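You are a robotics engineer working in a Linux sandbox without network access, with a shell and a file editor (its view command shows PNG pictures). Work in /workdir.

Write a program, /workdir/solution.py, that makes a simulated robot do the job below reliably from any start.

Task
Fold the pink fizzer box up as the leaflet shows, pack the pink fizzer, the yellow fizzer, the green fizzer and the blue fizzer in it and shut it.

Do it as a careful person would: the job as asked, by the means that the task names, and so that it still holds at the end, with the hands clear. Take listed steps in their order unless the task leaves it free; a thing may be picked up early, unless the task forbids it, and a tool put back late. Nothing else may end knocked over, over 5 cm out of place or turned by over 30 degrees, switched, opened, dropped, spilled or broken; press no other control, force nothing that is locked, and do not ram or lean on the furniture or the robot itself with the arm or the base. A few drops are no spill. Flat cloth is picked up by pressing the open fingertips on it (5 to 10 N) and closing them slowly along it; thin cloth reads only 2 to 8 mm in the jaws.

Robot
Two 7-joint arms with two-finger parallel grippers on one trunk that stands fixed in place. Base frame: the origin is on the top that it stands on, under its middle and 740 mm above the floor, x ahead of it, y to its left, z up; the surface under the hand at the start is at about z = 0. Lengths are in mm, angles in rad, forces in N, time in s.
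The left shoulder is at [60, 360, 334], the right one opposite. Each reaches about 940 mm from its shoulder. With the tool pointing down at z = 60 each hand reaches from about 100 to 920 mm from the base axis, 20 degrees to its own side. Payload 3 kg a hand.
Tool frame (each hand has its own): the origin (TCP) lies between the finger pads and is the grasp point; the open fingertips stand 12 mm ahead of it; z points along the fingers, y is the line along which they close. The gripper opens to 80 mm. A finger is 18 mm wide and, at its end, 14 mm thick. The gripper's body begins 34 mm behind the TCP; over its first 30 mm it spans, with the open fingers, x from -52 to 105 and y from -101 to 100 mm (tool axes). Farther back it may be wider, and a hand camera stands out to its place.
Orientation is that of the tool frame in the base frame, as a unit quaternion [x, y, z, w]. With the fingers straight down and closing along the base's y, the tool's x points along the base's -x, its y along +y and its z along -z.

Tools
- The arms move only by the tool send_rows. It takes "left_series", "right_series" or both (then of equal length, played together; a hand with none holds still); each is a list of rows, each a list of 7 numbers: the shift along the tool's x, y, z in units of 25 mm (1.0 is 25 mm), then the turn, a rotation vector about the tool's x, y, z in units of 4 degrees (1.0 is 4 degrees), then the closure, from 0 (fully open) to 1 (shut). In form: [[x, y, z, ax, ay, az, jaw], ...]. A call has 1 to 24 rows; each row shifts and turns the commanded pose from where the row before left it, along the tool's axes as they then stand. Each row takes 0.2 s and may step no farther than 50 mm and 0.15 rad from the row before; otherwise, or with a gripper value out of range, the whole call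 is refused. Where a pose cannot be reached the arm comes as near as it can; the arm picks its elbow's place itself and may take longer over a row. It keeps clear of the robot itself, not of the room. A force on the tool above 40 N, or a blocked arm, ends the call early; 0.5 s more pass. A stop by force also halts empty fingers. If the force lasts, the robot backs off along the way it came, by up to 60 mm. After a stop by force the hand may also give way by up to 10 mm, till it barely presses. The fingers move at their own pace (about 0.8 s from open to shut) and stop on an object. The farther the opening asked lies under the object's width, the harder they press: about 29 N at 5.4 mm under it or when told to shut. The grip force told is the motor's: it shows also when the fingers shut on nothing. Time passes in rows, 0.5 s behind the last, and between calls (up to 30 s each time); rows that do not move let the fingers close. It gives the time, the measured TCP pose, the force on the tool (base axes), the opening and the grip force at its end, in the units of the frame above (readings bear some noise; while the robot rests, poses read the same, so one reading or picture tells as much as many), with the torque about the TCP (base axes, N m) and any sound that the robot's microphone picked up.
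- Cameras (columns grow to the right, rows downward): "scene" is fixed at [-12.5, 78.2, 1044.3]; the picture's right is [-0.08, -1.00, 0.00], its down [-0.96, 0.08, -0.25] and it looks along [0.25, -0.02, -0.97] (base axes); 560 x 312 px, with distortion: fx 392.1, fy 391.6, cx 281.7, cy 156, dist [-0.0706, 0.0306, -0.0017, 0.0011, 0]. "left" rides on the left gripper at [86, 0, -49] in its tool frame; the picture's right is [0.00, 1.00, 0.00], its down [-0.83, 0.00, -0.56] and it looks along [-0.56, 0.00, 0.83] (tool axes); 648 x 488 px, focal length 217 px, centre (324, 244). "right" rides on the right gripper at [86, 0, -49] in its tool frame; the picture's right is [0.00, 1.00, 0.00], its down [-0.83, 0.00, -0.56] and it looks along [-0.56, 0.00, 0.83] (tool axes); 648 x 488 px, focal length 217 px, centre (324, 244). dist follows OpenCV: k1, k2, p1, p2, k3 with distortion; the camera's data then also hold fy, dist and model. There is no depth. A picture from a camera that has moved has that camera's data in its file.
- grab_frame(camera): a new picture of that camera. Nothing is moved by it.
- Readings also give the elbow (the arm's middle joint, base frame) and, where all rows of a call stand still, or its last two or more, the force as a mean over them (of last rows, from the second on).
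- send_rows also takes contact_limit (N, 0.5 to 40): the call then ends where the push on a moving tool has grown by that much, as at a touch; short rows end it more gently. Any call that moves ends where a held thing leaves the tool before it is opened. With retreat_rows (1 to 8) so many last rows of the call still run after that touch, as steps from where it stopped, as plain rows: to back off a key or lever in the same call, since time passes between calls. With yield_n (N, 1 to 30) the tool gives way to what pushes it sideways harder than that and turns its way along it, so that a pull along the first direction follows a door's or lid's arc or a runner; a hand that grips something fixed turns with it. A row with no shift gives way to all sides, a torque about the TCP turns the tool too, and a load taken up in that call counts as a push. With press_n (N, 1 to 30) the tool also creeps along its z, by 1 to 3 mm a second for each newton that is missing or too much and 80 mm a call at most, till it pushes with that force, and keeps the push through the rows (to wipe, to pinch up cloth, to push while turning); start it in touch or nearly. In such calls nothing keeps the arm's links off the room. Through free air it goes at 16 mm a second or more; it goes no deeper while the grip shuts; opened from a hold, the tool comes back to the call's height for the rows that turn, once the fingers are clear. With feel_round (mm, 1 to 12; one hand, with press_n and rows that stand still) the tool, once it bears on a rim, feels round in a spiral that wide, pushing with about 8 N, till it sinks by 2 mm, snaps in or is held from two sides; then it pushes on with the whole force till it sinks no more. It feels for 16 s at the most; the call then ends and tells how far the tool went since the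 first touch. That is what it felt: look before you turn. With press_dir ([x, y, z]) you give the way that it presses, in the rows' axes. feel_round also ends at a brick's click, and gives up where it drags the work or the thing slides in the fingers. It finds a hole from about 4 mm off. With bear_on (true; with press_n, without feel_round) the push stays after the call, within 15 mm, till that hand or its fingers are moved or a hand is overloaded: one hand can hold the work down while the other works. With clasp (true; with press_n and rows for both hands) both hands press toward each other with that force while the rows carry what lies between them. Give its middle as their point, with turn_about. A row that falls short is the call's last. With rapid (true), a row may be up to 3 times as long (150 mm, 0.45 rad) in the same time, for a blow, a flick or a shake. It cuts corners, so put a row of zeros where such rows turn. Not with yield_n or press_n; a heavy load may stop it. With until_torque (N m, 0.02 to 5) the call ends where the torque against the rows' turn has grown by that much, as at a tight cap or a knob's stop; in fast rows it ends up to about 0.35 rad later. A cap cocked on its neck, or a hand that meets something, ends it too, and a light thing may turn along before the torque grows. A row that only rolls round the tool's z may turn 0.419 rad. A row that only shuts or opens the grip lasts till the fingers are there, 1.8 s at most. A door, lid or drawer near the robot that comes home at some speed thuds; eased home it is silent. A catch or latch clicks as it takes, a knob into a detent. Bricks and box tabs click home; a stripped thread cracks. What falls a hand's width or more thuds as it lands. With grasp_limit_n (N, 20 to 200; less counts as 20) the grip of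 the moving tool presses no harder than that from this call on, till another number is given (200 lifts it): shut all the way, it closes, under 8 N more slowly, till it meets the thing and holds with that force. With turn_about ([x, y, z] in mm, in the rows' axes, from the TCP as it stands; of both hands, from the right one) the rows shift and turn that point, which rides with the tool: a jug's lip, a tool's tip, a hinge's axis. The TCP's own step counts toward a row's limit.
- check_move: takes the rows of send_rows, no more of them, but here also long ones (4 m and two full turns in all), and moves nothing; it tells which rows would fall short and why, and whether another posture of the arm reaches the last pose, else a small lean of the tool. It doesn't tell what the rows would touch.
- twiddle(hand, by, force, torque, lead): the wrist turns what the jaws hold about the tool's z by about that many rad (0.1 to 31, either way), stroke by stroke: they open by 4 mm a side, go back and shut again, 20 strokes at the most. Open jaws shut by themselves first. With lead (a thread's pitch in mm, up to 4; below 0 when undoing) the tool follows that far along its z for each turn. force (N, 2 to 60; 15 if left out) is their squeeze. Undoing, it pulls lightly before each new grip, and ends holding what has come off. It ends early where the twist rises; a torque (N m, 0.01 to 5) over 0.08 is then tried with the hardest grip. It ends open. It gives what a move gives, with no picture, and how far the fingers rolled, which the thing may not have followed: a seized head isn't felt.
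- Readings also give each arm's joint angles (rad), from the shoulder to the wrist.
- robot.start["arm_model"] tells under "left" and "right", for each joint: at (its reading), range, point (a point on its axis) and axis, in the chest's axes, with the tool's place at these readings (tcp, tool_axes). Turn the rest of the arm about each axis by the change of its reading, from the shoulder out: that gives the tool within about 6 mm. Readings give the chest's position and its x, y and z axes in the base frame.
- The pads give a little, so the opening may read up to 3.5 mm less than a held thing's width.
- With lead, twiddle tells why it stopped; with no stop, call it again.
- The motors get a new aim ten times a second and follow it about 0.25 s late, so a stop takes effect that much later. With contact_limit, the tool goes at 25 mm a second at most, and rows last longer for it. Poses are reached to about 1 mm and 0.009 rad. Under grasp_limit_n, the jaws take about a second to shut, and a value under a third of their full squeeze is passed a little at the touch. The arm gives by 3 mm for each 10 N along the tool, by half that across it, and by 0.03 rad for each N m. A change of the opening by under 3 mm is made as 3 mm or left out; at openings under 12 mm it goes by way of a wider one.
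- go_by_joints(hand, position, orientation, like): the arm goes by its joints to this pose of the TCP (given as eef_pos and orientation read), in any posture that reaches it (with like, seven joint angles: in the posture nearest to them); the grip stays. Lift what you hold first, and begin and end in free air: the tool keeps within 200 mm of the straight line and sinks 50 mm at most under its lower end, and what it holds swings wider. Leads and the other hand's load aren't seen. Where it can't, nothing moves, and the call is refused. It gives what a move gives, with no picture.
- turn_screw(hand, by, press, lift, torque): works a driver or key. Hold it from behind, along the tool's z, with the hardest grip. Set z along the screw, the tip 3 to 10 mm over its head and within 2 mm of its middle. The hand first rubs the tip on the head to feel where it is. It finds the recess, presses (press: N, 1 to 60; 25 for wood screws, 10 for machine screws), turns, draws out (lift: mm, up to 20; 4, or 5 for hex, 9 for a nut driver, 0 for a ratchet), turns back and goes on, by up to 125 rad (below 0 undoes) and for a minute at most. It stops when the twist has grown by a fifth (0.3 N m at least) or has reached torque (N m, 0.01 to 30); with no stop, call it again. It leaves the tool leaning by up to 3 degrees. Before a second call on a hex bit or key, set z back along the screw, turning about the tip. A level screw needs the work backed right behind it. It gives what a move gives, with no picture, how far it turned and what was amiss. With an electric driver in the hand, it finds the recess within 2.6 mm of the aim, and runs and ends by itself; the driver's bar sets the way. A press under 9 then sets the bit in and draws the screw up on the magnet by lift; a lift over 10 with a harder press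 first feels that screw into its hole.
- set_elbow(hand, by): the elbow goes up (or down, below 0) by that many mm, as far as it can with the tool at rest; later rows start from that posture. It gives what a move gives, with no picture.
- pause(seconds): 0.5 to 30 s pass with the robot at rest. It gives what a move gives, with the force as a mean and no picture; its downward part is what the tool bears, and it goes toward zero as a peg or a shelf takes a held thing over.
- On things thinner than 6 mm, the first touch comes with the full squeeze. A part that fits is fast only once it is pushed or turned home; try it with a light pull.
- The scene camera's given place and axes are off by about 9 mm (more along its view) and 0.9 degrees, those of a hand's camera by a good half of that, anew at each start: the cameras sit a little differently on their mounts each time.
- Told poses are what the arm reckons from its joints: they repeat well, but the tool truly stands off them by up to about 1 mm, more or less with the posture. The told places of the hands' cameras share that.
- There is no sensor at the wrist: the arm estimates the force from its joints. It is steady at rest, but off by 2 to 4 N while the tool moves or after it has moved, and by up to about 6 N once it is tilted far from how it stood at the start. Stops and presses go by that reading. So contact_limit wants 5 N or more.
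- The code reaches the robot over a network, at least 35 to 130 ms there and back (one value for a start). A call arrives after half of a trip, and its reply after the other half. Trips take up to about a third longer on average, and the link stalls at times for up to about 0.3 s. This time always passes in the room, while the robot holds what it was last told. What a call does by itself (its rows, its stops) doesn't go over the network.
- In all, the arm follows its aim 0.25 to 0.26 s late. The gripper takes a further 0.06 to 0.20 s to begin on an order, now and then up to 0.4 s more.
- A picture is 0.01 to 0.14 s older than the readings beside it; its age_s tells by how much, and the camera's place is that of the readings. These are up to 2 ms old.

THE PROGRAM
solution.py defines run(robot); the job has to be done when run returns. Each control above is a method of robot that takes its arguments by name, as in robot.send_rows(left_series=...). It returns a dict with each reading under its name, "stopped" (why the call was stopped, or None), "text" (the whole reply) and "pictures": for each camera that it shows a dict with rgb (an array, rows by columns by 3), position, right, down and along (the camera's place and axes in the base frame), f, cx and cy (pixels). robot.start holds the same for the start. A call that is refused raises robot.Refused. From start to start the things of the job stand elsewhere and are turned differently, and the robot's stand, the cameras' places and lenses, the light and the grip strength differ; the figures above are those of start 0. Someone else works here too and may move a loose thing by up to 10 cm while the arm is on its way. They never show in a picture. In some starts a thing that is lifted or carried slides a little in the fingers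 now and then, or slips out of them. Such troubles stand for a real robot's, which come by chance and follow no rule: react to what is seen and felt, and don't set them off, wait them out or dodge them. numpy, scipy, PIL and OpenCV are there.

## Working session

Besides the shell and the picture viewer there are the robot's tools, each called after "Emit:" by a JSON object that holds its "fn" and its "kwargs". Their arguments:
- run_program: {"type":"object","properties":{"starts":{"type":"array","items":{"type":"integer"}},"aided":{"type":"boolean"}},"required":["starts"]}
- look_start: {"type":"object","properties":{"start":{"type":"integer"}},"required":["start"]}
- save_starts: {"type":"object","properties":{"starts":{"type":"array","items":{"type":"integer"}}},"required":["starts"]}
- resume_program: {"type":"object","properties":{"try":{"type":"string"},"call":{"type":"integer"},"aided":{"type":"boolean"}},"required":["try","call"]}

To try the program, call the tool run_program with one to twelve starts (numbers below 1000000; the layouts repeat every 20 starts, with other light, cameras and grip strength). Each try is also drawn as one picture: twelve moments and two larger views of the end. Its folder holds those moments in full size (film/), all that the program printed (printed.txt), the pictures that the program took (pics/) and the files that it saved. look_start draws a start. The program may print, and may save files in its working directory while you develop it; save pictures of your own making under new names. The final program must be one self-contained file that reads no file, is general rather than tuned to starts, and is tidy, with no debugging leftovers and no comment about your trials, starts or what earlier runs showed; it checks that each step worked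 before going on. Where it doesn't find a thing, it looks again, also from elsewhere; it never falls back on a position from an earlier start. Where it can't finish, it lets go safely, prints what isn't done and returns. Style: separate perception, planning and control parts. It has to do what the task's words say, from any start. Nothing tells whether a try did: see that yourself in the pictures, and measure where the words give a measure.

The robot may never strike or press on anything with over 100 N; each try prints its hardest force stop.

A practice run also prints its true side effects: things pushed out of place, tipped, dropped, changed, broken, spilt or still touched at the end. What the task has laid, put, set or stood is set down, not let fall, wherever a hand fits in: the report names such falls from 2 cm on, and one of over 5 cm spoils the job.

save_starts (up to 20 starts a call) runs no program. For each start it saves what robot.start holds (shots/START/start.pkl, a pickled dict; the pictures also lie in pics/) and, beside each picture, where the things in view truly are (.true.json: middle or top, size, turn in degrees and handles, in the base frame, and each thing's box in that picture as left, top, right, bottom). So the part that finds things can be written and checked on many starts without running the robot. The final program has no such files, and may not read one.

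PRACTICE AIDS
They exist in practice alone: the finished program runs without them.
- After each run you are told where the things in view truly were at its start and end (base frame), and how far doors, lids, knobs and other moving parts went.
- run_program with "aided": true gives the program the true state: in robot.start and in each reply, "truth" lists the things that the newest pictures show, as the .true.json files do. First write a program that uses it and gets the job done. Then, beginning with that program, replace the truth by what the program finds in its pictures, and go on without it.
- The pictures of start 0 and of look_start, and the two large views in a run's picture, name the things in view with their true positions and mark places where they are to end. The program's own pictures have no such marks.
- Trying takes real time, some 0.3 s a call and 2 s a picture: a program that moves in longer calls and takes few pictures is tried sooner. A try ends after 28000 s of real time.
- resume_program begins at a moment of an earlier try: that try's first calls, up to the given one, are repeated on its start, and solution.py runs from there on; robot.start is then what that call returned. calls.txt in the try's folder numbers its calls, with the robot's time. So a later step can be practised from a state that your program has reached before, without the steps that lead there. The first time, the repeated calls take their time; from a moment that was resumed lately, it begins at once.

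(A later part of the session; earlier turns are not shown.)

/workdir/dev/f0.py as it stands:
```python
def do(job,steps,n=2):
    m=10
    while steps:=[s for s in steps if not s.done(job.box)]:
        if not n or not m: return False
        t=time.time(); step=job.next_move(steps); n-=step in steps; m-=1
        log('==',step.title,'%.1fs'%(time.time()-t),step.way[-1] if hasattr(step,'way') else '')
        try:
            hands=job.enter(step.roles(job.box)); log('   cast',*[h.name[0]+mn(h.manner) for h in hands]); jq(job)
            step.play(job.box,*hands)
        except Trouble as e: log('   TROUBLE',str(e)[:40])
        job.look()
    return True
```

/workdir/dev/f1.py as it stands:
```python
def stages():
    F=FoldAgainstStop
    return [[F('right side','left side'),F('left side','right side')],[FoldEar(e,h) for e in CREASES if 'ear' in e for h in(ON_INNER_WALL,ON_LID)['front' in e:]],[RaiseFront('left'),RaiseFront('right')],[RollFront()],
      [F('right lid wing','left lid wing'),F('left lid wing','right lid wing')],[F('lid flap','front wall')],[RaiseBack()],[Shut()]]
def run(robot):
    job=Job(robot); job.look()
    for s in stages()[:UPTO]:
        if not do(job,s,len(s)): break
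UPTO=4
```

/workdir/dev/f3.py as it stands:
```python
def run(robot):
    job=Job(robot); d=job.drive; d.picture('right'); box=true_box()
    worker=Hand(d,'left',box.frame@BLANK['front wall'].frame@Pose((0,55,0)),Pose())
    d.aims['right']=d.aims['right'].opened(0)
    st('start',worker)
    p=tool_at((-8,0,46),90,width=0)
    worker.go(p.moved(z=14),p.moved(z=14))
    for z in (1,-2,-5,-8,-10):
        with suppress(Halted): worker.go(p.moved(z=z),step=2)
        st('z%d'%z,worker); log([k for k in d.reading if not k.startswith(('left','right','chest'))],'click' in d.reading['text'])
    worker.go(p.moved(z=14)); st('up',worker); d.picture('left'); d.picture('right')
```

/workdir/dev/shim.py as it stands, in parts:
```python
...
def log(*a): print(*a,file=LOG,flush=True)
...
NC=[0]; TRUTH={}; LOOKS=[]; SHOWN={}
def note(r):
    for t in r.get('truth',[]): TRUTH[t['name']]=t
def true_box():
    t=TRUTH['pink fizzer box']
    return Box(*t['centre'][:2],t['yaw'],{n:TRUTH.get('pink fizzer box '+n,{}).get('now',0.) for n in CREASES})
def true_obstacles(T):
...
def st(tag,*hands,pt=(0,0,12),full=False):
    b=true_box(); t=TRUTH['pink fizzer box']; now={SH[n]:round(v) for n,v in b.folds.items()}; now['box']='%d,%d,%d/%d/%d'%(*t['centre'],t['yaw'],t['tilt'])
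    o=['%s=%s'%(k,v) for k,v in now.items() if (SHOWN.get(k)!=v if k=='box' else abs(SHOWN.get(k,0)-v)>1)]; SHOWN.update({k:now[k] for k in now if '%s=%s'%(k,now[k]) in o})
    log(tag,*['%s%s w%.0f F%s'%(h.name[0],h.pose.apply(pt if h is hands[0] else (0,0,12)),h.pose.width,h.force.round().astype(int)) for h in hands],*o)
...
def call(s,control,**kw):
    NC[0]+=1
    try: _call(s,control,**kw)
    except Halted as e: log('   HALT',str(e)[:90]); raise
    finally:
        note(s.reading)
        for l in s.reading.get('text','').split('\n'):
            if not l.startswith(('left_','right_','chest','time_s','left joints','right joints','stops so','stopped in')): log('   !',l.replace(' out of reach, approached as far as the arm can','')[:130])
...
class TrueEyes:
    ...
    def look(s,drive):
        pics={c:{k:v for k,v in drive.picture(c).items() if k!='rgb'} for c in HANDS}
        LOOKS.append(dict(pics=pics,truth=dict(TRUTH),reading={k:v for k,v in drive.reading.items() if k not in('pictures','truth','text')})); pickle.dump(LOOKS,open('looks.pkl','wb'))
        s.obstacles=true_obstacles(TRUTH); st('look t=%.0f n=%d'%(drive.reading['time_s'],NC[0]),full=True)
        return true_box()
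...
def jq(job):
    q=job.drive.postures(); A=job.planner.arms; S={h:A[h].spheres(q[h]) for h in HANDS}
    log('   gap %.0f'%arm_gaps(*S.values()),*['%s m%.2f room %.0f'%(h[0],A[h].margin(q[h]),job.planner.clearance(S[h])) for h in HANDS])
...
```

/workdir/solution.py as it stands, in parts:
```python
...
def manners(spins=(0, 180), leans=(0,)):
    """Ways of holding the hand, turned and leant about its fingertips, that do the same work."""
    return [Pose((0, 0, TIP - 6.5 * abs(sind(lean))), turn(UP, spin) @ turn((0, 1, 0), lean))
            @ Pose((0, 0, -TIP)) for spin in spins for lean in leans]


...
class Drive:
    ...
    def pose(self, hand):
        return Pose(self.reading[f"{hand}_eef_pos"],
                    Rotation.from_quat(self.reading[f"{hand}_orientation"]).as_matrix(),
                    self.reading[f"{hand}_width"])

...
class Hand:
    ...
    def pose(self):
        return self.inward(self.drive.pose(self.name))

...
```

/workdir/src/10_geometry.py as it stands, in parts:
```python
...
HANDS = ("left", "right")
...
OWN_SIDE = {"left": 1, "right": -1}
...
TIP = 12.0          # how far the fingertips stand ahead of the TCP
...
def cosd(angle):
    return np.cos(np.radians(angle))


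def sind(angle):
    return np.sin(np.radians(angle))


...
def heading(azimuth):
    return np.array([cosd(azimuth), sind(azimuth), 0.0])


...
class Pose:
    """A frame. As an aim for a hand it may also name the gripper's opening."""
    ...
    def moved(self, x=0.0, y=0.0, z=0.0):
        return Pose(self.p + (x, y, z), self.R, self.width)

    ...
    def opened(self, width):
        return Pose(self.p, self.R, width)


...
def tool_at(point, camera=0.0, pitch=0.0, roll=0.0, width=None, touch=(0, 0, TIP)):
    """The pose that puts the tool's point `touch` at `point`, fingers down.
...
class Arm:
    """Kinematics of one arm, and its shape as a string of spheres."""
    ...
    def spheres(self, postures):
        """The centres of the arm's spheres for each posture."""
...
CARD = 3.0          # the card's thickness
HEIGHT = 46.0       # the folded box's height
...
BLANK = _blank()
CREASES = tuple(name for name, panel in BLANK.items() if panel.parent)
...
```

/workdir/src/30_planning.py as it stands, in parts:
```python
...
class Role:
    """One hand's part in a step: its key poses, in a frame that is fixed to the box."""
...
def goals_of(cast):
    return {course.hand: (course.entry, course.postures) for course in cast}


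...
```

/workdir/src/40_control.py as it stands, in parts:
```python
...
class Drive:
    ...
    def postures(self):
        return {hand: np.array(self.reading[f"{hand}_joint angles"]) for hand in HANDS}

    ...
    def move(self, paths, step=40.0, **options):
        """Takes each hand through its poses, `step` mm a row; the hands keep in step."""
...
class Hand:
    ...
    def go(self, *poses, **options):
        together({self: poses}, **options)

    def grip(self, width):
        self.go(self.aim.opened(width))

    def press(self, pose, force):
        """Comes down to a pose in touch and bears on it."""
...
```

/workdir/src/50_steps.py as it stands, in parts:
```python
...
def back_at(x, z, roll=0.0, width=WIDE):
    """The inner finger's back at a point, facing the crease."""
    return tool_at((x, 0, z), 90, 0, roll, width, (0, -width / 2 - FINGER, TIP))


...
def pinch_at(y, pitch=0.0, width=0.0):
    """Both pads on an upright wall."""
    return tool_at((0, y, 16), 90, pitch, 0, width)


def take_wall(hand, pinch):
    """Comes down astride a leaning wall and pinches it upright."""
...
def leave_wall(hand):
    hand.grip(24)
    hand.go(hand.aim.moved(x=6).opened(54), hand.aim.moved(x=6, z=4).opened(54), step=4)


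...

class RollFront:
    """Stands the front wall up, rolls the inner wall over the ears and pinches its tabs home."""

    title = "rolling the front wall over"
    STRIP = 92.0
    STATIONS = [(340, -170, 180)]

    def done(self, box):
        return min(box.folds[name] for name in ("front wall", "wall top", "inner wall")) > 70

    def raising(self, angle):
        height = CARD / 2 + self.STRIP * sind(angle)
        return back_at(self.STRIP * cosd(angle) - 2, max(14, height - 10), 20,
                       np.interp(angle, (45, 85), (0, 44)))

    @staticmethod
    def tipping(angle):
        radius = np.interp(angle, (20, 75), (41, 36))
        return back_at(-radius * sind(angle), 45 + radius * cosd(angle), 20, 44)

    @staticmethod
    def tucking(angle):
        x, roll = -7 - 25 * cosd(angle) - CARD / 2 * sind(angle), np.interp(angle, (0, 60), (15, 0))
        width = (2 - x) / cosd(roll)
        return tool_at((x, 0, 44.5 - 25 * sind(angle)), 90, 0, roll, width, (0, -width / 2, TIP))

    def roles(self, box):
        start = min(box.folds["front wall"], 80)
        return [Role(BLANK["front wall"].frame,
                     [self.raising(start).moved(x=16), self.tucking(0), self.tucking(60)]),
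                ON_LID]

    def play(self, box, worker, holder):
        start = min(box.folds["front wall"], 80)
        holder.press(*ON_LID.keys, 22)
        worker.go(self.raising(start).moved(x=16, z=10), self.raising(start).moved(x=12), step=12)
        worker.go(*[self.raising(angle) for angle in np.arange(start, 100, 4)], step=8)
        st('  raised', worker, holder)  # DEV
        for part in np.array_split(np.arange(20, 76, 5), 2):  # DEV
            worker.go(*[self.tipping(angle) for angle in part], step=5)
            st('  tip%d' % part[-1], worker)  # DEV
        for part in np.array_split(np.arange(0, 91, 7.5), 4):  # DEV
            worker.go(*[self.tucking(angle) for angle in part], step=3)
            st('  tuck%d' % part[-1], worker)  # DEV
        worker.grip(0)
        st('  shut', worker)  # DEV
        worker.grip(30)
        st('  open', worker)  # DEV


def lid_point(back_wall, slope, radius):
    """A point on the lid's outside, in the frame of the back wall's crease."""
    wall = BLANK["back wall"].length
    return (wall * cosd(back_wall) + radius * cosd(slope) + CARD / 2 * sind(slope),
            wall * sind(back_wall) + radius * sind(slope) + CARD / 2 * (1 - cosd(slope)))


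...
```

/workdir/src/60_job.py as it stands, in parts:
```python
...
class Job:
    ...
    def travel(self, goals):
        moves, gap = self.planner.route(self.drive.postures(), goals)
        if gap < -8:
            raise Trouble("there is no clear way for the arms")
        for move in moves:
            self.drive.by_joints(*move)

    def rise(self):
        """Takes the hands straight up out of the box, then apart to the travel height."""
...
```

```bash
cd /workdir && python3 - <<'E'
s=open('dev/f3.py').read()
s=s.replace("    st('start',worker)\n","    if worker.pose.R[1,0]<0: worker.manner=manners()[1]\n")
open('dev/f3.py','w').write(s)
s=open('dev/f0.py').read()
open('dev/f0.py','w').write(s)
E
cat > dev/mk <<'E'
cat src/[1-6]*.py dev/shim.py dev/f0.py dev/$1.py dev/tail.py > solution.py; python3 -m py_compile solution.py
E
cat > dev/tail.py <<'E'
_run=run
def run(robot):
    try: _run(robot)
    except Exception: log(''.join(traceback.format_exc().splitlines(True)[-5:]))
E
sh dev/mk f3
```

```text
(no output)
```

Emit:
{"fn": "resume_program", "kwargs": {"try": "065_start13", "call": 245, "aided": true}}

```text
start 13: the program ran to its end; ended at 466 s after 2 calls; force stops 0; side effects: fizzer box left side is still touched; picture: runs/067_start13/film.png
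truly, at the start (base frame, mm): pink fizzer box middle [327.0, -59.0, 2.0], turned 171.0 degrees; pink fizzer middle [332.0, 333.0, 13.0], turned 94.0 degrees; pink fizzer box inside top [327.0, -61.0, 3.0], turned 171.0 degrees; yellow fizzer middle [327.0, 409.0, 13.0], turned 94.0 degrees; green fizzer middle [256.0, 328.0, 13.0], turned 94.0 degrees; blue fizzer middle [251.0, 404.0, 13.0], turned 94.0 degrees; fizzer box leaflet middle [599.0, 249.0, 133.0], turned -88.0 degrees; pink fizzer box left front ear middle [443.0, 22.0, 2.0], turned to -0.0 degrees (shut 90.0, open 0.0); pink fizzer box left side middle [429.0, -75.0, 2.0], turned to 0.0 degrees (shut 90.0, open 0.0); pink fizzer box inner wall middle [349.0, 84.0, 2.0], turned to 0.0 degrees (shut 90.0, open 0.0); pink fizzer box wall top middle [345.0, 60.0, 2.0], turned to -0.0 degrees (shut 90.0, open 0.0); pink fizzer box front wall middle [341.0, 35.0, 2.0], turned to -0.0 degrees (shut 90.0, open 0.0); fizzer tray middle [292.0, 368.0, 6.0], turned 94.0 degrees; pink fizzer box left back ear middle [414.0, -169.0, 2.0], turned to 0.0 degrees (shut 90.0, open 0.0); pink fizzer box right front ear middle [240.0, 53.0, 2.0], turned to -0.0 degrees (shut 90.0, open 0.0); pink fizzer box back wall middle [312.0, -154.0, 2.0], turned to -0.0 degrees (shut 90.0, open 0.0)
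truly, at the end (base frame, mm): pink fizzer box middle [388.0, -209.0, 2.0], turned 175.0 degrees; pink fizzer middle [332.0, 333.0, 13.0], turned 94.0 degrees; pink fizzer box inside top [388.0, -210.0, 3.0], turned 175.0 degrees; yellow fizzer middle [327.0, 409.0, 13.0], turned 94.0 degrees; green fizzer middle [256.0, 328.0, 13.0], turned 94.0 degrees; blue fizzer middle [251.0, 404.0, 13.0], turned 94.0 degrees; pink fizzer box left back ear middle [439.0, -291.0, 23.0], turned to 74.0 degrees (shut 90.0, open 0.0); pink fizzer box left side middle [469.0, -216.0, 23.0], turned to 90.1 degrees (shut 90.0, open 0.0); pink fizzer box right front ear middle [340.0, -133.0, 24.0], turned to 89.5 degrees (shut 90.0, open 0.0); pink fizzer box wall top middle [395.0, -138.0, 45.0], turned to 76.3 degrees (shut 90.0, open 0.0); pink fizzer box inner wall middle [394.0, -142.0, 25.0], turned to 102.5 degrees (shut 90.0, open 0.0); pink fizzer box front wall middle [395.0, -135.0, 23.0], turned to 89.5 degrees (shut 90.0, open 0.0); pink fizzer box right side middle [306.0, -201.0, 23.0], turned to 88.4 degrees (shut 90.0, open 0.0); pink fizzer box back wall middle [380.0, -304.0, 2.0], turned to 0.0 degrees (shut 90.0, open 0.0); pink fizzer box left front ear middle [449.0, -143.0, 23.0], turned to 89.6 degrees (shut 90.0, open 0.0); pink fizzer box right back ear middle [323.0, -281.0, 24.0], turned to 72.5 degrees (shut 90.0, open 0.0)
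truly, parts that move: pink fizzer box left front ear turns from 90 (shut) to 0 (open) degrees: -0 at the start, -0 to 89.6 on the way, 89.6 at the end; pink fizzer box left side turns from 90 (shut) to 0 (open) degrees: 0 at the start, 0 to 90.2 on the way, 90.1 at the end; pink fizzer box inner wall turns from 90 (shut) to 0 (open) degrees: 0 at the start, 0 to 103 on the way, 102.5 at the end; pink fizzer box wall top turns from 90 (shut) to 0 (open) degrees: -0 at the start, -0 to 76.3 on the way, 76.3 at the end; pink fizzer box front wall turns from 90 (shut) to 0 (open) degrees: -0 at the start, -0 to 89.5 on the way, 89.5 at the end; pink fizzer box left back ear turns from 90 (shut) to 0 (open) degrees: 0 at the start, 0 to 74 on the way, 74 at the end; pink fizzer box right front ear turns from 90 (shut) to 0 (open) degrees: -0 at the start, -0 to 89.5 on the way, 89.5 at the end; pink fizzer box back wall turns from 90 (shut) to 0 (open) degrees: -0 at the start, -0 to -0 on the way, 0 at the end
```

```bash
cd /workdir && sh dev/lg; ls runs/067*/pics
```

```text
   HALT out of reach
   ! left hand: row 1 (row 1: the arm would meet the other arm; short by 5.0 mm and 0.0 rad)
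    try: _call(s,control,**kw)
         ~~~~~^^^^^^^^^^^^^^^^
  File "solution.py", line 639, in _call
    raise Halted(reason)
<run_path>.Halted: out of reach

296_right.json
296_right.png
297_right.json
297_right.png
```

```bash
cd /workdir && python3 - <<'E'
s=open('dev/f3.py').read()
s=s.replace("    p=tool_at","    log(d.postures()['left'].tolist(),d.postures()['right'].tolist()); jq(job); a=d.aims['right'].opened(30); d.move({'right':[a]}); d.move({'right':[a.moved(y=-10,z=50),a.moved(y=-60,z=120)]})\n    p=tool_at")
open('dev/f3.py','w').write(s)
E
sh dev/mk f3
```

```text
(no output)
```

Emit:
{"fn": "resume_program", "kwargs": {"try": "065_start13", "call": 245, "aided": true}}

```text
start 13: the program ran to its end; ended at 475 s after 12 calls; force stops 0; side effects: none; picture: runs/068_start13/film.png
truly, at the start (base frame, mm): pink fizzer box middle [327.0, -59.0, 2.0], turned 171.0 degrees; pink fizzer middle [332.0, 333.0, 13.0], turned 94.0 degrees; pink fizzer box inside top [327.0, -61.0, 3.0], turned 171.0 degrees; yellow fizzer middle [327.0, 409.0, 13.0], turned 94.0 degrees; green fizzer middle [256.0, 328.0, 13.0], turned 94.0 degrees; blue fizzer middle [251.0, 404.0, 13.0], turned 94.0 degrees; fizzer box leaflet middle [599.0, 249.0, 133.0], turned -88.0 degrees; pink fizzer box left front ear middle [443.0, 22.0, 2.0], turned to -0.0 degrees (shut 90.0, open 0.0); pink fizzer box left side middle [429.0, -75.0, 2.0], turned to 0.0 degrees (shut 90.0, open 0.0); pink fizzer box inner wall middle [349.0, 84.0, 2.0], turned to 0.0 degrees (shut 90.0, open 0.0); pink fizzer box wall top middle [345.0, 60.0, 2.0], turned to -0.0 degrees (shut 90.0, open 0.0); pink fizzer box front wall middle [341.0, 35.0, 2.0], turned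 to -0.0 degrees (shut 90.0, open 0.0); fizzer tray middle [292.0, 368.0, 6.0], turned 94.0 degrees; pink fizzer box left back ear middle [414.0, -169.0, 2.0], turned to 0.0 degrees (shut 90.0, open 0.0); pink fizzer box right front ear middle [240.0, 53.0, 2.0], turned to -0.0 degrees (shut 90.0, open 0.0); pink fizzer box back wall middle [312.0, -154.0, 2.0], turned to -0.0 degrees (shut 90.0, open 0.0)
truly, at the end (base frame, mm): pink fizzer box middle [388.0, -209.0, 2.0], turned 175.0 degrees; pink fizzer middle [332.0, 333.0, 13.0], turned 94.0 degrees; pink fizzer box inside top [388.0, -210.0, 3.0], turned 175.0 degrees; yellow fizzer middle [327.0, 409.0, 13.0], turned 94.0 degrees; green fizzer middle [256.0, 328.0, 13.0], turned 94.0 degrees; blue fizzer middle [251.0, 404.0, 13.0], turned 94.0 degrees; pink fizzer box wall top middle [395.0, -138.0, 45.0], turned to 85.5 degrees (shut 90.0, open 0.0); pink fizzer box inner wall middle [394.0, -142.0, 24.0], turned to 93.5 degrees (shut 90.0, open 0.0); pink fizzer box front wall middle [395.0, -135.0, 23.0], turned to 89.3 degrees (shut 90.0, open 0.0); pink fizzer box right side middle [307.0, -201.0, 23.0], turned to 88.9 degrees (shut 90.0, open 0.0); pink fizzer box left front ear middle [449.0, -143.0, 23.0], turned to 89.5 degrees (shut 90.0, open 0.0); pink fizzer box left back ear middle [439.0, -291.0, 23.0], turned to 74.0 degrees (shut 90.0, open 0.0); pink fizzer box right back ear middle [323.0, -281.0, 23.0], turned to 72.5 degrees (shut 90.0, open 0.0); pink fizzer box left side middle [470.0, -216.0, 23.0], turned to 89.5 degrees (shut 90.0, open 0.0); pink fizzer box left lid wing middle [464.0, -405.0, 2.0], turned to 0.5 degrees (shut 90.0, open 0.0); pink fizzer box back wall middle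 [380.0, -304.0, 2.0], turned to 0.0 degrees (shut 90.0, open 0.0)
truly, parts that move: pink fizzer box left front ear turns from 90 (shut) to 0 (open) degrees: -0 at the start, -0 to 90.1 on the way, 89.5 at the end; pink fizzer box left side turns from 90 (shut) to 0 (open) degrees: 0 at the start, 0 to 90.2 on the way, 89.5 at the end; pink fizzer box inner wall turns from 90 (shut) to 0 (open) degrees: 0 at the start, 0 to 103 on the way, 93.5 at the end; pink fizzer box wall top turns from 90 (shut) to 0 (open) degrees: -0 at the start, -0 to 85.5 on the way, 85.5 at the end; pink fizzer box front wall turns from 90 (shut) to 0 (open) degrees: -0 at the start, -0 to 90.6 on the way, 89.3 at the end; pink fizzer box left back ear turns from 90 (shut) to 0 (open) degrees: 0 at the start, 0 to 74 on the way, 74 at the end; pink fizzer box right front ear turns from 90 (shut) to 0 (open) degrees: -0 at the start, -0 to 90.9 on the way, 89.5 at the end; pink fizzer box back wall turns from 90 (shut) to 0 (open) degrees: -0 at the start, -0 to -0 on the way, 0 at the end
```

```bash
cd /workdir && sh dev/lg; ls runs/068*/pics
```

```text
[1.993, 0.806, -0.932, 2.079, 0.974, 0.778, -2.796] [1.077, 0.503, -0.688, 2.527, 1.285, 0.445, -2.257]
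   gap 10 l m0.85 room 15 r m0.51 room inf
z1 l[-8.2 -0.1 47.3] w0 F[-2  1 -1] fw=90 wt=77 iw=102 Rs=88 RFe=90 RBe=72 Ls=90 LFe=90 LBe=74 box=388,-209,2/175/0
['stopped', 'text', 'time_s', 'stops so far', 'truth', 'pictures'] False
   ! heard: click, click
z-2 l[-8.6 -0.1 45.5] w0 F[-1  3  4] wt=81 iw=98
['stopped', 'text', 'time_s', 'heard', 'stops so far', 'truth', 'pictures'] True
z-5 l[-9.3 -0.1 45.1] w0 F[ 0  4 10]
['stopped', 'text', 'time_s', 'stops so far', 'truth', 'pictures'] False
z-8 l[-9.3 -0.3 45.3] w0 F[ 0  4 16] wt=84 iw=95
['stopped', 'text', 'time_s', 'stops so far', 'truth', 'pictures'] False
z-10 l[-9.4 -0.3 45. ] w0 F[ 1  5 20]
['stopped', 'text', 'time_s', 'stops so far', 'truth', 'pictures'] False
up l[-8.2  0.1 58.9] w0 F[ 0  0 -2] wt=86
296_right.json
296_right.png
297_right.json
297_right.png
307_left.json
307_left.png
308_right.json
308_right.png
```

```bash
cd /workdir && cat > dev/f3.py <<'E'
def run(robot):
    job=Job(robot); job.look(); d=job.drive; P=job.planner; rng=np.random.default_rng(1); D=[]
    def raw(q):
        S=[P.arms[h].spheres(q[h]) for h in HANDS]; g=np.linalg.norm(S[0][:,None]-S[1],axis=2)-Arm.RADII[:,None]-Arm.RADII
        return g.min(),np.unravel_index(g.argmin(),g.shape)
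    while len(D)<45:
        c=np.array([rng.uniform(300,420),rng.uniform(-250,50),150]); u=heading(rng.uniform(0,180))
        keys=[tool_at(c+s*u*125+(0,0,rng.uniform(-30,30)),rng.uniform(0,360),rng.uniform(-20,20),rng.uniform(-20,20)) for s in (1,-1)]
        cast=P.cast(Pose(),[Role(Pose(),[k,k.moved(*(-s*u*15))],manners([0]),(h,)) for k,h,s in zip(keys,HANDS,(1,-1))],2)
        if not cast: continue
        try:
            job.travel(goals_of(cast)); d.move(dict(zip(HANDS,[[k] for k in keys])))
            hit=False
            for n in range(8):
                g=raw(d.postures())[0]
                if g<7: break
                try: d.move({h:[d.aims[h].moved(*(-s*u*min(30,(g-2)/2)))] for h,s in zip(HANDS,(1,-1))},step=3 if g<60 else 15)
                except Halted: hit='other arm' in d.reading['text']; break
            q=d.postures(); D.append((q,hit)); log(hit,'%.0f %d %d'%(raw(q)[0],*raw(q)[1])); pickle.dump(D,open('probe.pkl','wb'))
            d.move(dict(zip(HANDS,[[k] for k in keys]))); job.rise()
        except Trouble as e:
            log('T',e)
            with suppress(Trouble): d.move({h:[d.aims[h].moved(y=60*OWN_SIDE[h],z=40)] for h in HANDS})
E
sh dev/mk f3
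```

```text
(no output)
```

Emit:
{"fn": "run_program", "kwargs": {"starts": [13], "aided": true}}

```text
start 13: the program ran to its end; ended at 661 s after 369 calls; force stops 0; side effects: none; picture: runs/069_start13/film.png
truly, at the start (base frame, mm): pink fizzer box middle [327.0, -59.0, 2.0], turned 171.0 degrees; pink fizzer middle [332.0, 333.0, 13.0], turned 94.0 degrees; pink fizzer box inside top [327.0, -61.0, 3.0], turned 171.0 degrees; yellow fizzer middle [327.0, 409.0, 13.0], turned 94.0 degrees; green fizzer middle [256.0, 328.0, 13.0], turned 94.0 degrees; blue fizzer middle [251.0, 404.0, 13.0], turned 94.0 degrees; fizzer box leaflet middle [599.0, 249.0, 133.0], turned -88.0 degrees; pink fizzer box left front ear middle [443.0, 22.0, 2.0], turned to -0.0 degrees (shut 90.0, open 0.0); pink fizzer box left side middle [429.0, -75.0, 2.0], turned to 0.0 degrees (shut 90.0, open 0.0); pink fizzer box inner wall middle [349.0, 84.0, 2.0], turned to 0.0 degrees (shut 90.0, open 0.0); pink fizzer box wall top middle [345.0, 60.0, 2.0], turned to -0.0 degrees (shut 90.0, open 0.0); pink fizzer box front wall middle [341.0, 35.0, 2.0], turned to -0.0 degrees (shut 90.0, open 0.0); fizzer tray middle [292.0, 368.0, 6.0], turned 94.0 degrees; pink fizzer box left back ear middle [414.0, -169.0, 2.0], turned to 0.0 degrees (shut 90.0, open 0.0); pink fizzer box right front ear middle [240.0, 53.0, 2.0], turned to -0.0 degrees (shut 90.0, open 0.0); pink fizzer box back wall middle [312.0, -154.0, 2.0], turned to -0.0 degrees (shut 90.0, open 0.0)
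truly, at the end (base frame, mm): pink fizzer box middle [327.0, -59.0, 2.0], turned 171.0 degrees; pink fizzer middle [332.0, 333.0, 13.0], turned 94.0 degrees; pink fizzer box inside top [327.0, -61.0, 3.0], turned 171.0 degrees; yellow fizzer middle [327.0, 409.0, 13.0], turned 94.0 degrees; green fizzer middle [256.0, 328.0, 13.0], turned 94.0 degrees; blue fizzer middle [251.0, 404.0, 13.0], turned 94.0 degrees; pink fizzer box right side middle [225.0, -44.0, 2.0], turned to 0.0 degrees (shut 90.0, open 0.0); fizzer box leaflet middle [599.0, 249.0, 133.0], turned -88.0 degrees; pink fizzer box right front ear middle [240.0, 53.0, 2.0], turned to -0.0 degrees (shut 90.0, open 0.0); pink fizzer box left front ear middle [443.0, 22.0, 2.0], turned to -0.0 degrees (shut 90.0, open 0.0); pink fizzer box right back ear middle [211.0, -138.0, 2.0], turned to 0.0 degrees (shut 90.0, open 0.0); pink fizzer box inner wall middle [349.0, 84.0, 2.0], turned to 0.0 degrees (shut 90.0, open 0.0); pink fizzer box wall top middle [345.0, 60.0, 2.0], turned to -0.0 degrees (shut 90.0, open 0.0); pink fizzer box front wall middle [341.0, 35.0, 2.0], turned to -0.0 degrees (shut 90.0, open 0.0); pink fizzer box back wall middle [312.0, -154.0, 2.0], turned to -0.0 degrees (shut 90.0, open 0.0); pink fizzer box left side middle [429.0, -75.0, 2.0], turned to 0.0 degrees (shut 90.0, open 0.0)
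truly, parts that move: pink fizzer box left front ear turns from 90 (shut) to 0 (open) degrees: -0 at the start, -0 to -0 on the way, -0 at the end; pink fizzer box left side turns from 90 (shut) to 0 (open) degrees: 0 at the start, 0 to 0 on the way, 0 at the end; pink fizzer box inner wall turns from 90 (shut) to 0 (open) degrees: 0 at the start, 0 to 0 on the way, 0 at the end; pink fizzer box wall top turns from 90 (shut) to 0 (open) degrees: -0 at the start, -0 to -0 on the way, -0 at the end; pink fizzer box front wall turns from 90 (shut) to 0 (open) degrees: -0 at the start, -0 to -0 on the way, -0 at the end; pink fizzer box left back ear turns from 90 (shut) to 0 (open) degrees: 0 at the start, 0 to 0 on the way, 0 at the end; pink fizzer box right front ear turns from 90 (shut) to 0 (open) degrees: -0 at the start, -0 to -0 on the way, -0 at the end; pink fizzer box back wall turns from 90 (shut) to 0 (open) degrees: -0 at the start, -0 to -0 on the way, -0 at the end
```

```bash
cd /workdir && sh dev/lg | grep -v '^   ' | tr '\n' ';'
```

```text
look t=6 n=4 box=327,-59,2/171/0;False 5 22 38;False 4 35 38;False 5 19 14;False 4 20 38;False 6 17 14;False 5 28 29;False 3 14 18;False 3 38 28;False 6 18 14;False 5 28 28;False 0 29 29;False 2 29 29;True 6 21 17;False 3 18 14;False 4 17 17;False 3 22 22;False 2 18 14;False 7 38 35;False 5 38 21;False 7 35 38;False 6 29 22;False 6 28 38;False 5 17 14;False 6 35 28;False 3 36 22;False 4 22 29;False 5 27 38;False 3 22 38;False 5 37 20;True 11 21 19;False 3 37 37;False 1 28 29;False 3 18 17;False 2 28 35;False 4 28 22;False 3 28 38;False 5 14 19;False 2 35 38;False 6 17 14;False 5 35 21;False 5 19 14;False 6 38 29;False 5 38 28;False 2 35 29;False 6 14 17;
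```

```bash
cd /workdir && python3 - <<'E'
s=open('src/50_steps.py').read()
a,b=s.index('class RollFront'),s.index('def lid_point')
s=s[:a]+'''class RollFront:
    """Stands the front wall up, rolls the inner wall over the ears and clicks its tabs home.

    The other hand keeps one side upright, or else the ears would stand too high.
    """

    title = "rolling the front wall over"
    STRIP = 92.0
    STATIONS = [(360, -170, 172)]

    def __init__(self, word):
        self.side, self.sign = f"{word} side", 1 if word == "right" else -1

    def done(self, box):
        return min(box.folds[name] for name in ("front wall", "wall top", "inner wall")) > 70

    def raising(self, angle):
        height = CARD / 2 + self.STRIP * sind(angle)
        return back_at(self.STRIP * cosd(angle) - 2, max(14, height - 10), 20,
                       np.interp(angle, (45, 85), (0, 44)))

    @staticmethod
    def tipping(angle):
        radius = np.interp(angle, (20, 75), (41, 36))
        return back_at(-radius * sind(angle), 45 + radius * cosd(angle), 20, 44)

    @staticmethod
    def tucking(dip):
        """The outer pad on the front wall, the inner one on the inner wall."""
        radius, roll = np.interp(dip, (0, 30), (30, 37)), np.interp(dip, (0, 45), (15, 0))
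        x = -7 - radius * cosd(dip) - CARD / 2 * sind(dip)
        width = (2 - x) / cosd(roll)
        return tool_at((x, 0, max(13, 44.5 - radius * sind(dip))), 90, 0, roll, width,
                       (0, -width / 2, TIP))

    RIDGE = tool_at((-6, 0, HEIGHT), 90, width=0)

    def roles(self, box):
        start = min(box.folds["front wall"], 80)
        return [Role(BLANK["front wall"].frame @ Pose((0, -52 * self.sign, 0)),
                     [self.raising(start).moved(x=16), self.tucking(15), self.tucking(45),
                      self.RIDGE.moved(z=14)], manners(leans=(-12, 0, 12))),
                Role(BLANK[self.side].frame, [pinch_at(45 * self.sign, 8 * self.sign)])]

    def play(self, box, worker, holder):
        start = min(box.folds["front wall"], 80)
        take_wall(holder, self.roles(box)[1].keys[0])
        worker.go(self.raising(start).moved(x=16, z=10), self.raising(start).moved(x=12), step=12)
        worker.go(*[self.raising(angle) for angle in np.arange(start, 100, 4)], step=8)
        worker.go(*[self.tipping(angle) for angle in range(20, 91, 5)], step=5)
        st('  tipped', worker, holder)  # DEV
        for dip in range(15, 91, 15):
            with suppress(Halted):
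                worker.go(self.tucking(dip - 7), self.tucking(dip), step=3)
        worker.go(self.tucking(90).opened(0))
        st('  tucked', worker)  # DEV
        worker.grip(30)
        worker.go(self.RIDGE.moved(z=14).opened(30))
        worker.grip(0)
        worker.press(self.RIDGE, 20)
        st('  pressed', worker)  # DEV
        leave_wall(holder)


'''+s[b:]
open('src/50_steps.py','w').write(s)
s=open('dev/f1.py').read().replace("[RollFront()]","[RollFront('left'),RollFront('right')]").replace('UPTO=4','UPTO=6')
open('dev/f1.py','w').write(s)
E
sh dev/mk f1; tail -2 runs/068_start13/calls.txt
```

```text
256 474.8 s grab_frame
257 474.9 s grab_frame
```

Emit:
{"fn": "resume_program", "kwargs": {"try": "068_start13", "call": 257, "aided": true}}

```text
start 13: the program ran to its end; ended at 616 s after 84 calls; force stops 6, the hardest at 40 N; side effects: none; picture: runs/070_start13/film.png
truly, at the start (base frame, mm): pink fizzer box middle [327.0, -59.0, 2.0], turned 171.0 degrees; pink fizzer middle [332.0, 333.0, 13.0], turned 94.0 degrees; pink fizzer box inside top [327.0, -61.0, 3.0], turned 171.0 degrees; yellow fizzer middle [327.0, 409.0, 13.0], turned 94.0 degrees; green fizzer middle [256.0, 328.0, 13.0], turned 94.0 degrees; blue fizzer middle [251.0, 404.0, 13.0], turned 94.0 degrees; fizzer box leaflet middle [599.0, 249.0, 133.0], turned -88.0 degrees; pink fizzer box left front ear middle [443.0, 22.0, 2.0], turned to -0.0 degrees (shut 90.0, open 0.0); pink fizzer box left side middle [429.0, -75.0, 2.0], turned to 0.0 degrees (shut 90.0, open 0.0); pink fizzer box inner wall middle [349.0, 84.0, 2.0], turned to 0.0 degrees (shut 90.0, open 0.0); pink fizzer box wall top middle [345.0, 60.0, 2.0], turned to -0.0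 degrees (shut 90.0, open 0.0); pink fizzer box front wall middle [341.0, 35.0, 2.0], turned to -0.0 degrees (shut 90.0, open 0.0); fizzer tray middle [292.0, 368.0, 6.0], turned 94.0 degrees; pink fizzer box left back ear middle [414.0, -169.0, 2.0], turned to 0.0 degrees (shut 90.0, open 0.0); pink fizzer box right front ear middle [240.0, 53.0, 2.0], turned to -0.0 degrees (shut 90.0, open 0.0); pink fizzer box back wall middle [312.0, -154.0, 2.0], turned to -0.0 degrees (shut 90.0, open 0.0)
truly, at the end (base frame, mm): pink fizzer box middle [397.0, -280.0, 2.0], turned 178.0 degrees; pink fizzer middle [332.0, 333.0, 13.0], turned 94.0 degrees; pink fizzer box inside top [397.0, -281.0, 3.0], turned 178.0 degrees; green fizzer middle [256.0, 328.0, 13.0], turned 94.0 degrees; pink fizzer box wall top middle [400.0, -209.0, 45.0], turned to 84.9 degrees (shut 90.0, open 0.0); pink fizzer box inner wall middle [400.0, -212.0, 24.0], turned to 94.1 degrees (shut 90.0, open 0.0); pink fizzer box front wall middle [400.0, -205.0, 23.0], turned to 89.3 degrees (shut 90.0, open 0.0); pink fizzer box left side middle [479.0, -282.0, 23.0], turned to 88.9 degrees (shut 90.0, open 0.0); pink fizzer box right side middle [316.0, -277.0, 23.0], turned to 88.9 degrees (shut 90.0, open 0.0); pink fizzer box left back ear middle [454.0, -359.0, 23.0], turned to 73.7 degrees (shut 90.0, open 0.0); pink fizzer box right back ear middle [336.0, -356.0, 23.0], turned to 72.3 degrees (shut 90.0, open 0.0); pink fizzer box back wall middle [395.0, -375.0, 2.0], turned to -0.0 degrees (shut 90.0, open 0.0); fizzer box leaflet middle [599.0, 249.0, 133.0], turned -88.0 degrees; purple t-shirt middle [626.0, -372.0, 31.0], its own corners (two of the hem, then the upper outer ends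) [[594.0, -383.0, 9.0], [620.0, -390.0, 1.0], [684.0, -458.0, 1.0], [599.0, -272.0, 2.0]], the middle of its top edge [670.0, -355.0, 2.0], 21% lying open; fizzer tray middle [292.0, 368.0, 6.0], turned 94.0 degrees; pink fizzer box lid middle [392.0, -466.0, 2.0], turned to 0.0 degrees (shut 90.0, open 0.0)
truly, parts that move: pink fizzer box left front ear turns from 90 (shut) to 0 (open) degrees: -0 at the start, -0 to 90.1 on the way, 89.5 at the end; pink fizzer box left side turns from 90 (shut) to 0 (open) degrees: 0 at the start, 0 to 90.2 on the way, 88.9 at the end; pink fizzer box inner wall turns from 90 (shut) to 0 (open) degrees: 0 at the start, 0 to 103 on the way, 94.1 at the end; pink fizzer box wall top turns from 90 (shut) to 0 (open) degrees: -0 at the start, -0 to 85.5 on the way, 84.9 at the end; pink fizzer box front wall turns from 90 (shut) to 0 (open) degrees: -0 at the start, -0 to 90.6 on the way, 89.3 at the end; pink fizzer box left back ear turns from 90 (shut) to 0 (open) degrees: 0 at the start, 0 to 74 on the way, 73.7 at the end; pink fizzer box right front ear turns from 90 (shut) to 0 (open) degrees: -0 at the start, -0 to 90.9 on the way, 89.5 at the end; pink fizzer box back wall turns from 90 (shut) to 0 (open) degrees: -0 at the start, -0.1 to -0 on the way, -0 at the end
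```

```bash
cd /workdir && sh dev/lg
```

```text
look t=483 n=6 fw=89 wt=86 iw=94 Rs=89 RBe=72 Ls=90 LFe=90 LBe=74 box=388,-209,2/175/0
== turning the right front ear in 0.1s 
   cast la rb+
   gap 140 l m0.68 room inf r m0.26 room inf
   HALT stopped in row 21 (right hand): the force on the tool passed its limit at 40 N (the readin
   TROUBLE stopped in row 21 (right hand): the forc
look t=507 n=19 box=391,-220,2/175/0
== turning the right front ear in 0.1s 
   cast lb rb+
   gap 140 l m0.72 room inf r m0.28 room inf
   HALT stopped in row 24 (right hand): the force on the tool passed its limit at 40 N (the readin
   TROUBLE stopped in row 24 (right hand): the forc
look t=528 n=32 box=389,-240,2/177/0
== turning the right front ear in 0.1s 
   cast lb rb+
   gap 138 l m0.80 room inf r m0.31 room inf
   HALT stopped in row 21 (right hand): the force on the tool passed its limit at 40 N (the readin
   TROUBLE stopped in row 21 (right hand): the forc
look t=549 n=45 box=390,-243,2/177/0
== turning the right front ear in 0.1s 
   cast lb rb+
   gap 137 l m0.81 room inf r m0.31 room inf
   HALT stopped in row 22 (right hand): the force on the tool passed its limit at 40 N (the readin
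   TROUBLE stopped in row 22 (right hand): the forc
look t=571 n=58 box=392,-253,2/178/0
== turning the right front ear in 0.1s 
   cast lb rb+
   gap 136 l m0.84 room inf r m0.33 room inf
   HALT stopped in row 23 (right hand): the force on the tool passed its limit at 40 N (the readin
   TROUBLE stopped in row 23 (right hand): the forc
look t=592 n=71 box=393,-266,2/178/0
== turning the right front ear in 0.1s 
   cast la rb+
   gap 134 l m0.89 room inf r m0.35 room inf
   HALT stopped in row 21 (right hand): the force on the tool passed its limit at 40 N (the readin
   TROUBLE stopped in row 21 (right hand): the forc
look t=616 n=84 box=397,-280,2/178/0
```

```bash
cd /workdir && python3 - <<'E'
s=open('dev/shim.py').read()
s=s.replace(".get('now',0.) for n in CREASES})",".get('now',90. if 'ear' in n and TRUTH.get('pink fizzer box front wall',{}).get('now',0)>80 else 0.) for n in CREASES})")
open('dev/shim.py','w').write(s)
s=open('dev/f0.py').read()
s=s.replace("log('   TROUBLE',str(e)[:40])","log('   TROUBLE',str(e)[:40]); m=0")
open('dev/f0.py','w').write(s)
E
sh dev/mk f1
```

```text
(no output)
```

Emit:
{"fn": "resume_program", "kwargs": {"try": "068_start13", "call": 257, "aided": true}}

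```text
start 13: the program ran to its end; ended at 582 s after 55 calls; force stops 0; side effects: none; picture: runs/071_start13/film.png
truly, at the start (base frame, mm): pink fizzer box middle [327.0, -59.0, 2.0], turned 171.0 degrees; pink fizzer middle [332.0, 333.0, 13.0], turned 94.0 degrees; pink fizzer box inside top [327.0, -61.0, 3.0], turned 171.0 degrees; yellow fizzer middle [327.0, 409.0, 13.0], turned 94.0 degrees; green fizzer middle [256.0, 328.0, 13.0], turned 94.0 degrees; blue fizzer middle [251.0, 404.0, 13.0], turned 94.0 degrees; fizzer box leaflet middle [599.0, 249.0, 133.0], turned -88.0 degrees; pink fizzer box left front ear middle [443.0, 22.0, 2.0], turned to -0.0 degrees (shut 90.0, open 0.0); pink fizzer box left side middle [429.0, -75.0, 2.0], turned to 0.0 degrees (shut 90.0, open 0.0); pink fizzer box inner wall middle [349.0, 84.0, 2.0], turned to 0.0 degrees (shut 90.0, open 0.0); pink fizzer box wall top middle [345.0, 60.0, 2.0], turned to -0.0 degrees (shut 90.0, open 0.0); pink fizzer box front wall middle [341.0, 35.0, 2.0], turned to -0.0 degrees (shut 90.0, open 0.0); fizzer tray middle [292.0, 368.0, 6.0], turned 94.0 degrees; pink fizzer box left back ear middle [414.0, -169.0, 2.0], turned to 0.0 degrees (shut 90.0, open 0.0); pink fizzer box right front ear middle [240.0, 53.0, 2.0], turned to -0.0 degrees (shut 90.0, open 0.0); pink fizzer box back wall middle [312.0, -154.0, 2.0], turned to -0.0 degrees (shut 90.0, open 0.0)
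truly, at the end (base frame, mm): pink fizzer box middle [325.0, -23.0, 2.0], turned 175.0 degrees; pink fizzer middle [332.0, 333.0, 13.0], turned 94.0 degrees; pink fizzer box inside top [325.0, -25.0, 3.0], turned 175.0 degrees; green fizzer middle [256.0, 328.0, 13.0], turned 94.0 degrees; pink fizzer box wall top middle [331.0, 47.0, 45.0], turned to 85.5 degrees (shut 90.0, open 0.0); pink fizzer box front wall middle [331.0, 51.0, 23.0], turned to 89.3 degrees (shut 90.0, open 0.0); pink fizzer box inner wall middle [331.0, 44.0, 24.0], turned to 93.5 degrees (shut 90.0, open 0.0); pink fizzer box left lid wing middle [401.0, -220.0, 2.0], turned to 0.2 degrees (shut 90.0, open 0.0); pink fizzer box left back ear middle [376.0, -106.0, 23.0], turned to 73.9 degrees (shut 90.0, open 0.0); pink fizzer box lid middle [308.0, -209.0, 2.0], turned to -0.0 degrees (shut 90.0, open 0.0); pink fizzer box lid flap middle [300.0, -294.0, 2.0], turned to 0.4 degrees (shut 90.0, open 0.0); pink fizzer box back wall middle [316.0, -119.0, 2.0], turned to 0.0 degrees (shut 90.0, open 0.0); pink fizzer box left side middle [406.0, -31.0, 23.0], turned to 89.6 degrees (shut 90.0, open 0.0); pink fizzer box right side middle [243.0, -16.0, 23.0], turned to 88.8 degrees (shut 90.0, open 0.0); pink fizzer box right lid wing middle [228.0, -204.0, 17.0], turned to 77.8 degrees (shut 90.0, open 0.0); pink fizzer box right back ear middle [259.0, -96.0, 23.0], turned to 72.5 degrees (shut 90.0, open 0.0)
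truly, parts that move: pink fizzer box left front ear turns from 90 (shut) to 0 (open) degrees: -0 at the start, -0 to 89.5 on the way, 89.5 at the end; pink fizzer box left side turns from 90 (shut) to 0 (open) degrees: 0 at the start, 0 to 89.7 on the way, 89.6 at the end; pink fizzer box inner wall turns from 90 (shut) to 0 (open) degrees: 0 at the start, 0 to 93.5 on the way, 93.5 at the end; pink fizzer box wall top turns from 90 (shut) to 0 (open) degrees: -0 at the start, -0 to 85.5 on the way, 85.5 at the end; pink fizzer box front wall turns from 90 (shut) to 0 (open) degrees: -0 at the start, -0 to 89.3 on the way, 89.3 at the end; pink fizzer box left back ear turns from 90 (shut) to 0 (open) degrees: 0 at the start, 0 to 74 on the way, 73.9 at the end; pink fizzer box right front ear turns from 90 (shut) to 0 (open) degrees: -0 at the start, -0 to -0 on the way, -0 at the end; pink fizzer box back wall turns from 90 (shut) to 0 (open) degrees: -0 at the start, -0 to 0.1 on the way, 0 at the end
```

```bash
cd /workdir && sh dev/lg
```

```text
look t=483 n=6 fw=89 wt=86 iw=94 Rs=89 RFe=90 RBe=72 Ls=90 LFe=90 LBe=74 box=388,-209,2/175/0
   slide 59 10 to [315.2 -24.9 175. ] in 1 tested 1 True
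== dragging the box to where the arms have room 6.2s [  88.5 -177.1    0. ]
   cast rc
   gap 198 l m0.44 room inf r m0.39 room 87
  dragged r[-88.2 151.8  16.3] w3 F[-1 -2  1] box=317,-24,2/175/0
look t=506 n=21 box=317,-25,2/175/0
== folding the right lid wing up 0.1s 
   cast lc rc
   gap 62 l m0.98 room inf r m0.43 room 82
  push -30 -0.2 l[17.4  1.6  0.1] w75 F[26  0  3] box=329,-25,2/176/0
  up l[10.2  1.2 21.3] w75 F[23 -2  7] Rw=37 box=330,-25,2/176/0
  prised l[37.8  0.2 30.9] w72 F[-1  0 -1] Rw=15 box=323,-23,2/175/0
  fold l[-23.7   1.5  22.6] w40 F[3 1 0] r[93.9  0.8  1.4] w79 F[6 0 3] Rw=132 box=324,-23,2/175/0
look t=564 n=45 Rw=78 box=325,-23,2/175/0
== folding the left lid wing up 0.0s 
   cast rc la
   gap 44 l m0.73 room 54 r m0.25 room inf
   HALT out of reach
   ! left hand: row 1 (row 1: the arm would meet the other arm; short by 9.0 mm and 0.0 rad)
   TROUBLE out of reach
look t=582 n=55
```

```bash
cd /workdir && python3 - <<'E'
s=open('dev/shim.py').read()
s=s.replace("""    except Halted as e: log('   HALT',str(e)[:90]); raise
    finally:
        note(s.reading)
""","""    except Halted as e: log('   HALT n=%d'%NC[0],str(e)[:90]); raise
    finally:
        note(s.reading); CALLS.append((('rows' if 'left_series' in kw or 'right_series' in kw else 'other'),kw,s.postures(),{h:(s.pose(h).p,s.pose(h).R) for h in HANDS}))
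""").replace("NC=[0];","CALLS=[]; NC=[0];")
open('dev/shim.py','w').write(s)
open('dev/tail.py','a').write("    pickle.dump(CALLS,open('calls.pkl','wb'))\n")
E
sh dev/mk f1; grep -n grab runs/071_start13/calls.txt | tail -4
```

```text
301:301 563.8 s grab_frame
302:302 563.9 s grab_frame
311:311 581.7 s grab_frame
312:312 581.8 s grab_frame
```

Emit:
{"fn": "resume_program", "kwargs": {"try": "071_start13", "call": 302, "aided": true}}

```text
start 13: the program ran to its end; ended at 606 s after 24 calls; force stops 1, the hardest at 49 N; side effects: none; picture: runs/072_start13/film.png
truly, at the start (base frame, mm): pink fizzer box middle [327.0, -59.0, 2.0], turned 171.0 degrees; pink fizzer middle [332.0, 333.0, 13.0], turned 94.0 degrees; pink fizzer box inside top [327.0, -61.0, 3.0], turned 171.0 degrees; yellow fizzer middle [327.0, 409.0, 13.0], turned 94.0 degrees; green fizzer middle [256.0, 328.0, 13.0], turned 94.0 degrees; blue fizzer middle [251.0, 404.0, 13.0], turned 94.0 degrees; fizzer box leaflet middle [599.0, 249.0, 133.0], turned -88.0 degrees; pink fizzer box left front ear middle [443.0, 22.0, 2.0], turned to -0.0 degrees (shut 90.0, open 0.0); pink fizzer box left side middle [429.0, -75.0, 2.0], turned to 0.0 degrees (shut 90.0, open 0.0); pink fizzer box inner wall middle [349.0, 84.0, 2.0], turned to 0.0 degrees (shut 90.0, open 0.0); pink fizzer box wall top middle [345.0, 60.0, 2.0], turned to -0.0 degrees (shut 90.0, open 0.0); pink fizzer box front wall middle [341.0, 35.0, 2.0], turned to -0.0 degrees (shut 90.0, open 0.0); fizzer tray middle [292.0, 368.0, 6.0], turned 94.0 degrees; pink fizzer box left back ear middle [414.0, -169.0, 2.0], turned to 0.0 degrees (shut 90.0, open 0.0); pink fizzer box right front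 ear middle [240.0, 53.0, 2.0], turned to -0.0 degrees (shut 90.0, open 0.0); pink fizzer box back wall middle [312.0, -154.0, 2.0], turned to -0.0 degrees (shut 90.0, open 0.0)
truly, at the end (base frame, mm): pink fizzer box middle [326.0, -23.0, 2.0], turned 174.0 degrees; pink fizzer middle [332.0, 333.0, 13.0], turned 94.0 degrees; pink fizzer box inside top [326.0, -25.0, 3.0], turned 174.0 degrees; green fizzer middle [256.0, 328.0, 13.0], turned 94.0 degrees; pink fizzer box wall top middle [334.0, 48.0, 45.0], turned to 85.5 degrees (shut 90.0, open 0.0); pink fizzer box front wall middle [334.0, 51.0, 23.0], turned to 89.3 degrees (shut 90.0, open 0.0); pink fizzer box inner wall middle [333.0, 44.0, 24.0], turned to 93.5 degrees (shut 90.0, open 0.0); pink fizzer box left lid wing middle [401.0, -220.0, 2.0], turned to 1.1 degrees (shut 90.0, open 0.0); pink fizzer box left back ear middle [377.0, -106.0, 23.0], turned to 73.9 degrees (shut 90.0, open 0.0); pink fizzer box lid middle [308.0, -208.0, 2.0], turned to -0.0 degrees (shut 90.0, open 0.0); pink fizzer box lid flap middle [300.0, -294.0, 2.0], turned to 0.4 degrees (shut 90.0, open 0.0); pink fizzer box back wall middle [317.0, -118.0, 2.0], turned to -0.0 degrees (shut 90.0, open 0.0); pink fizzer box left side middle [408.0, -31.0, 23.0], turned to 89.6 degrees (shut 90.0, open 0.0); pink fizzer box right side middle [245.0, -15.0, 23.0], turned to 88.8 degrees (shut 90.0, open 0.0); pink fizzer box right lid wing middle [227.0, -203.0, 17.0], turned to 76.5 degrees (shut 90.0, open 0.0); pink fizzer box right back ear middle [260.0, -95.0, 23.0], turned to 72.5 degrees (shut 90.0, open 0.0)
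truly, parts that move: pink fizzer box left front ear turns from 90 (shut) to 0 (open) degrees: -0 at the start, -0 to 89.5 on the way, 89.5 at the end; pink fizzer box left side turns from 90 (shut) to 0 (open) degrees: 0 at the start, 0 to 89.7 on the way, 89.6 at the end; pink fizzer box inner wall turns from 90 (shut) to 0 (open) degrees: 0 at the start, 0 to 93.5 on the way, 93.5 at the end; pink fizzer box wall top turns from 90 (shut) to 0 (open) degrees: -0 at the start, -0 to 85.5 on the way, 85.5 at the end; pink fizzer box front wall turns from 90 (shut) to 0 (open) degrees: -0 at the start, -0 to 89.3 on the way, 89.3 at the end; pink fizzer box left back ear turns from 90 (shut) to 0 (open) degrees: 0 at the start, 0 to 74 on the way, 73.9 at the end; pink fizzer box right front ear turns from 90 (shut) to 0 (open) degrees: -0 at the start, -0 to -0 on the way, -0 at the end; pink fizzer box back wall turns from 90 (shut) to 0 (open) degrees: -0 at the start, -0 to 0.1 on the way, -0 at the end
```

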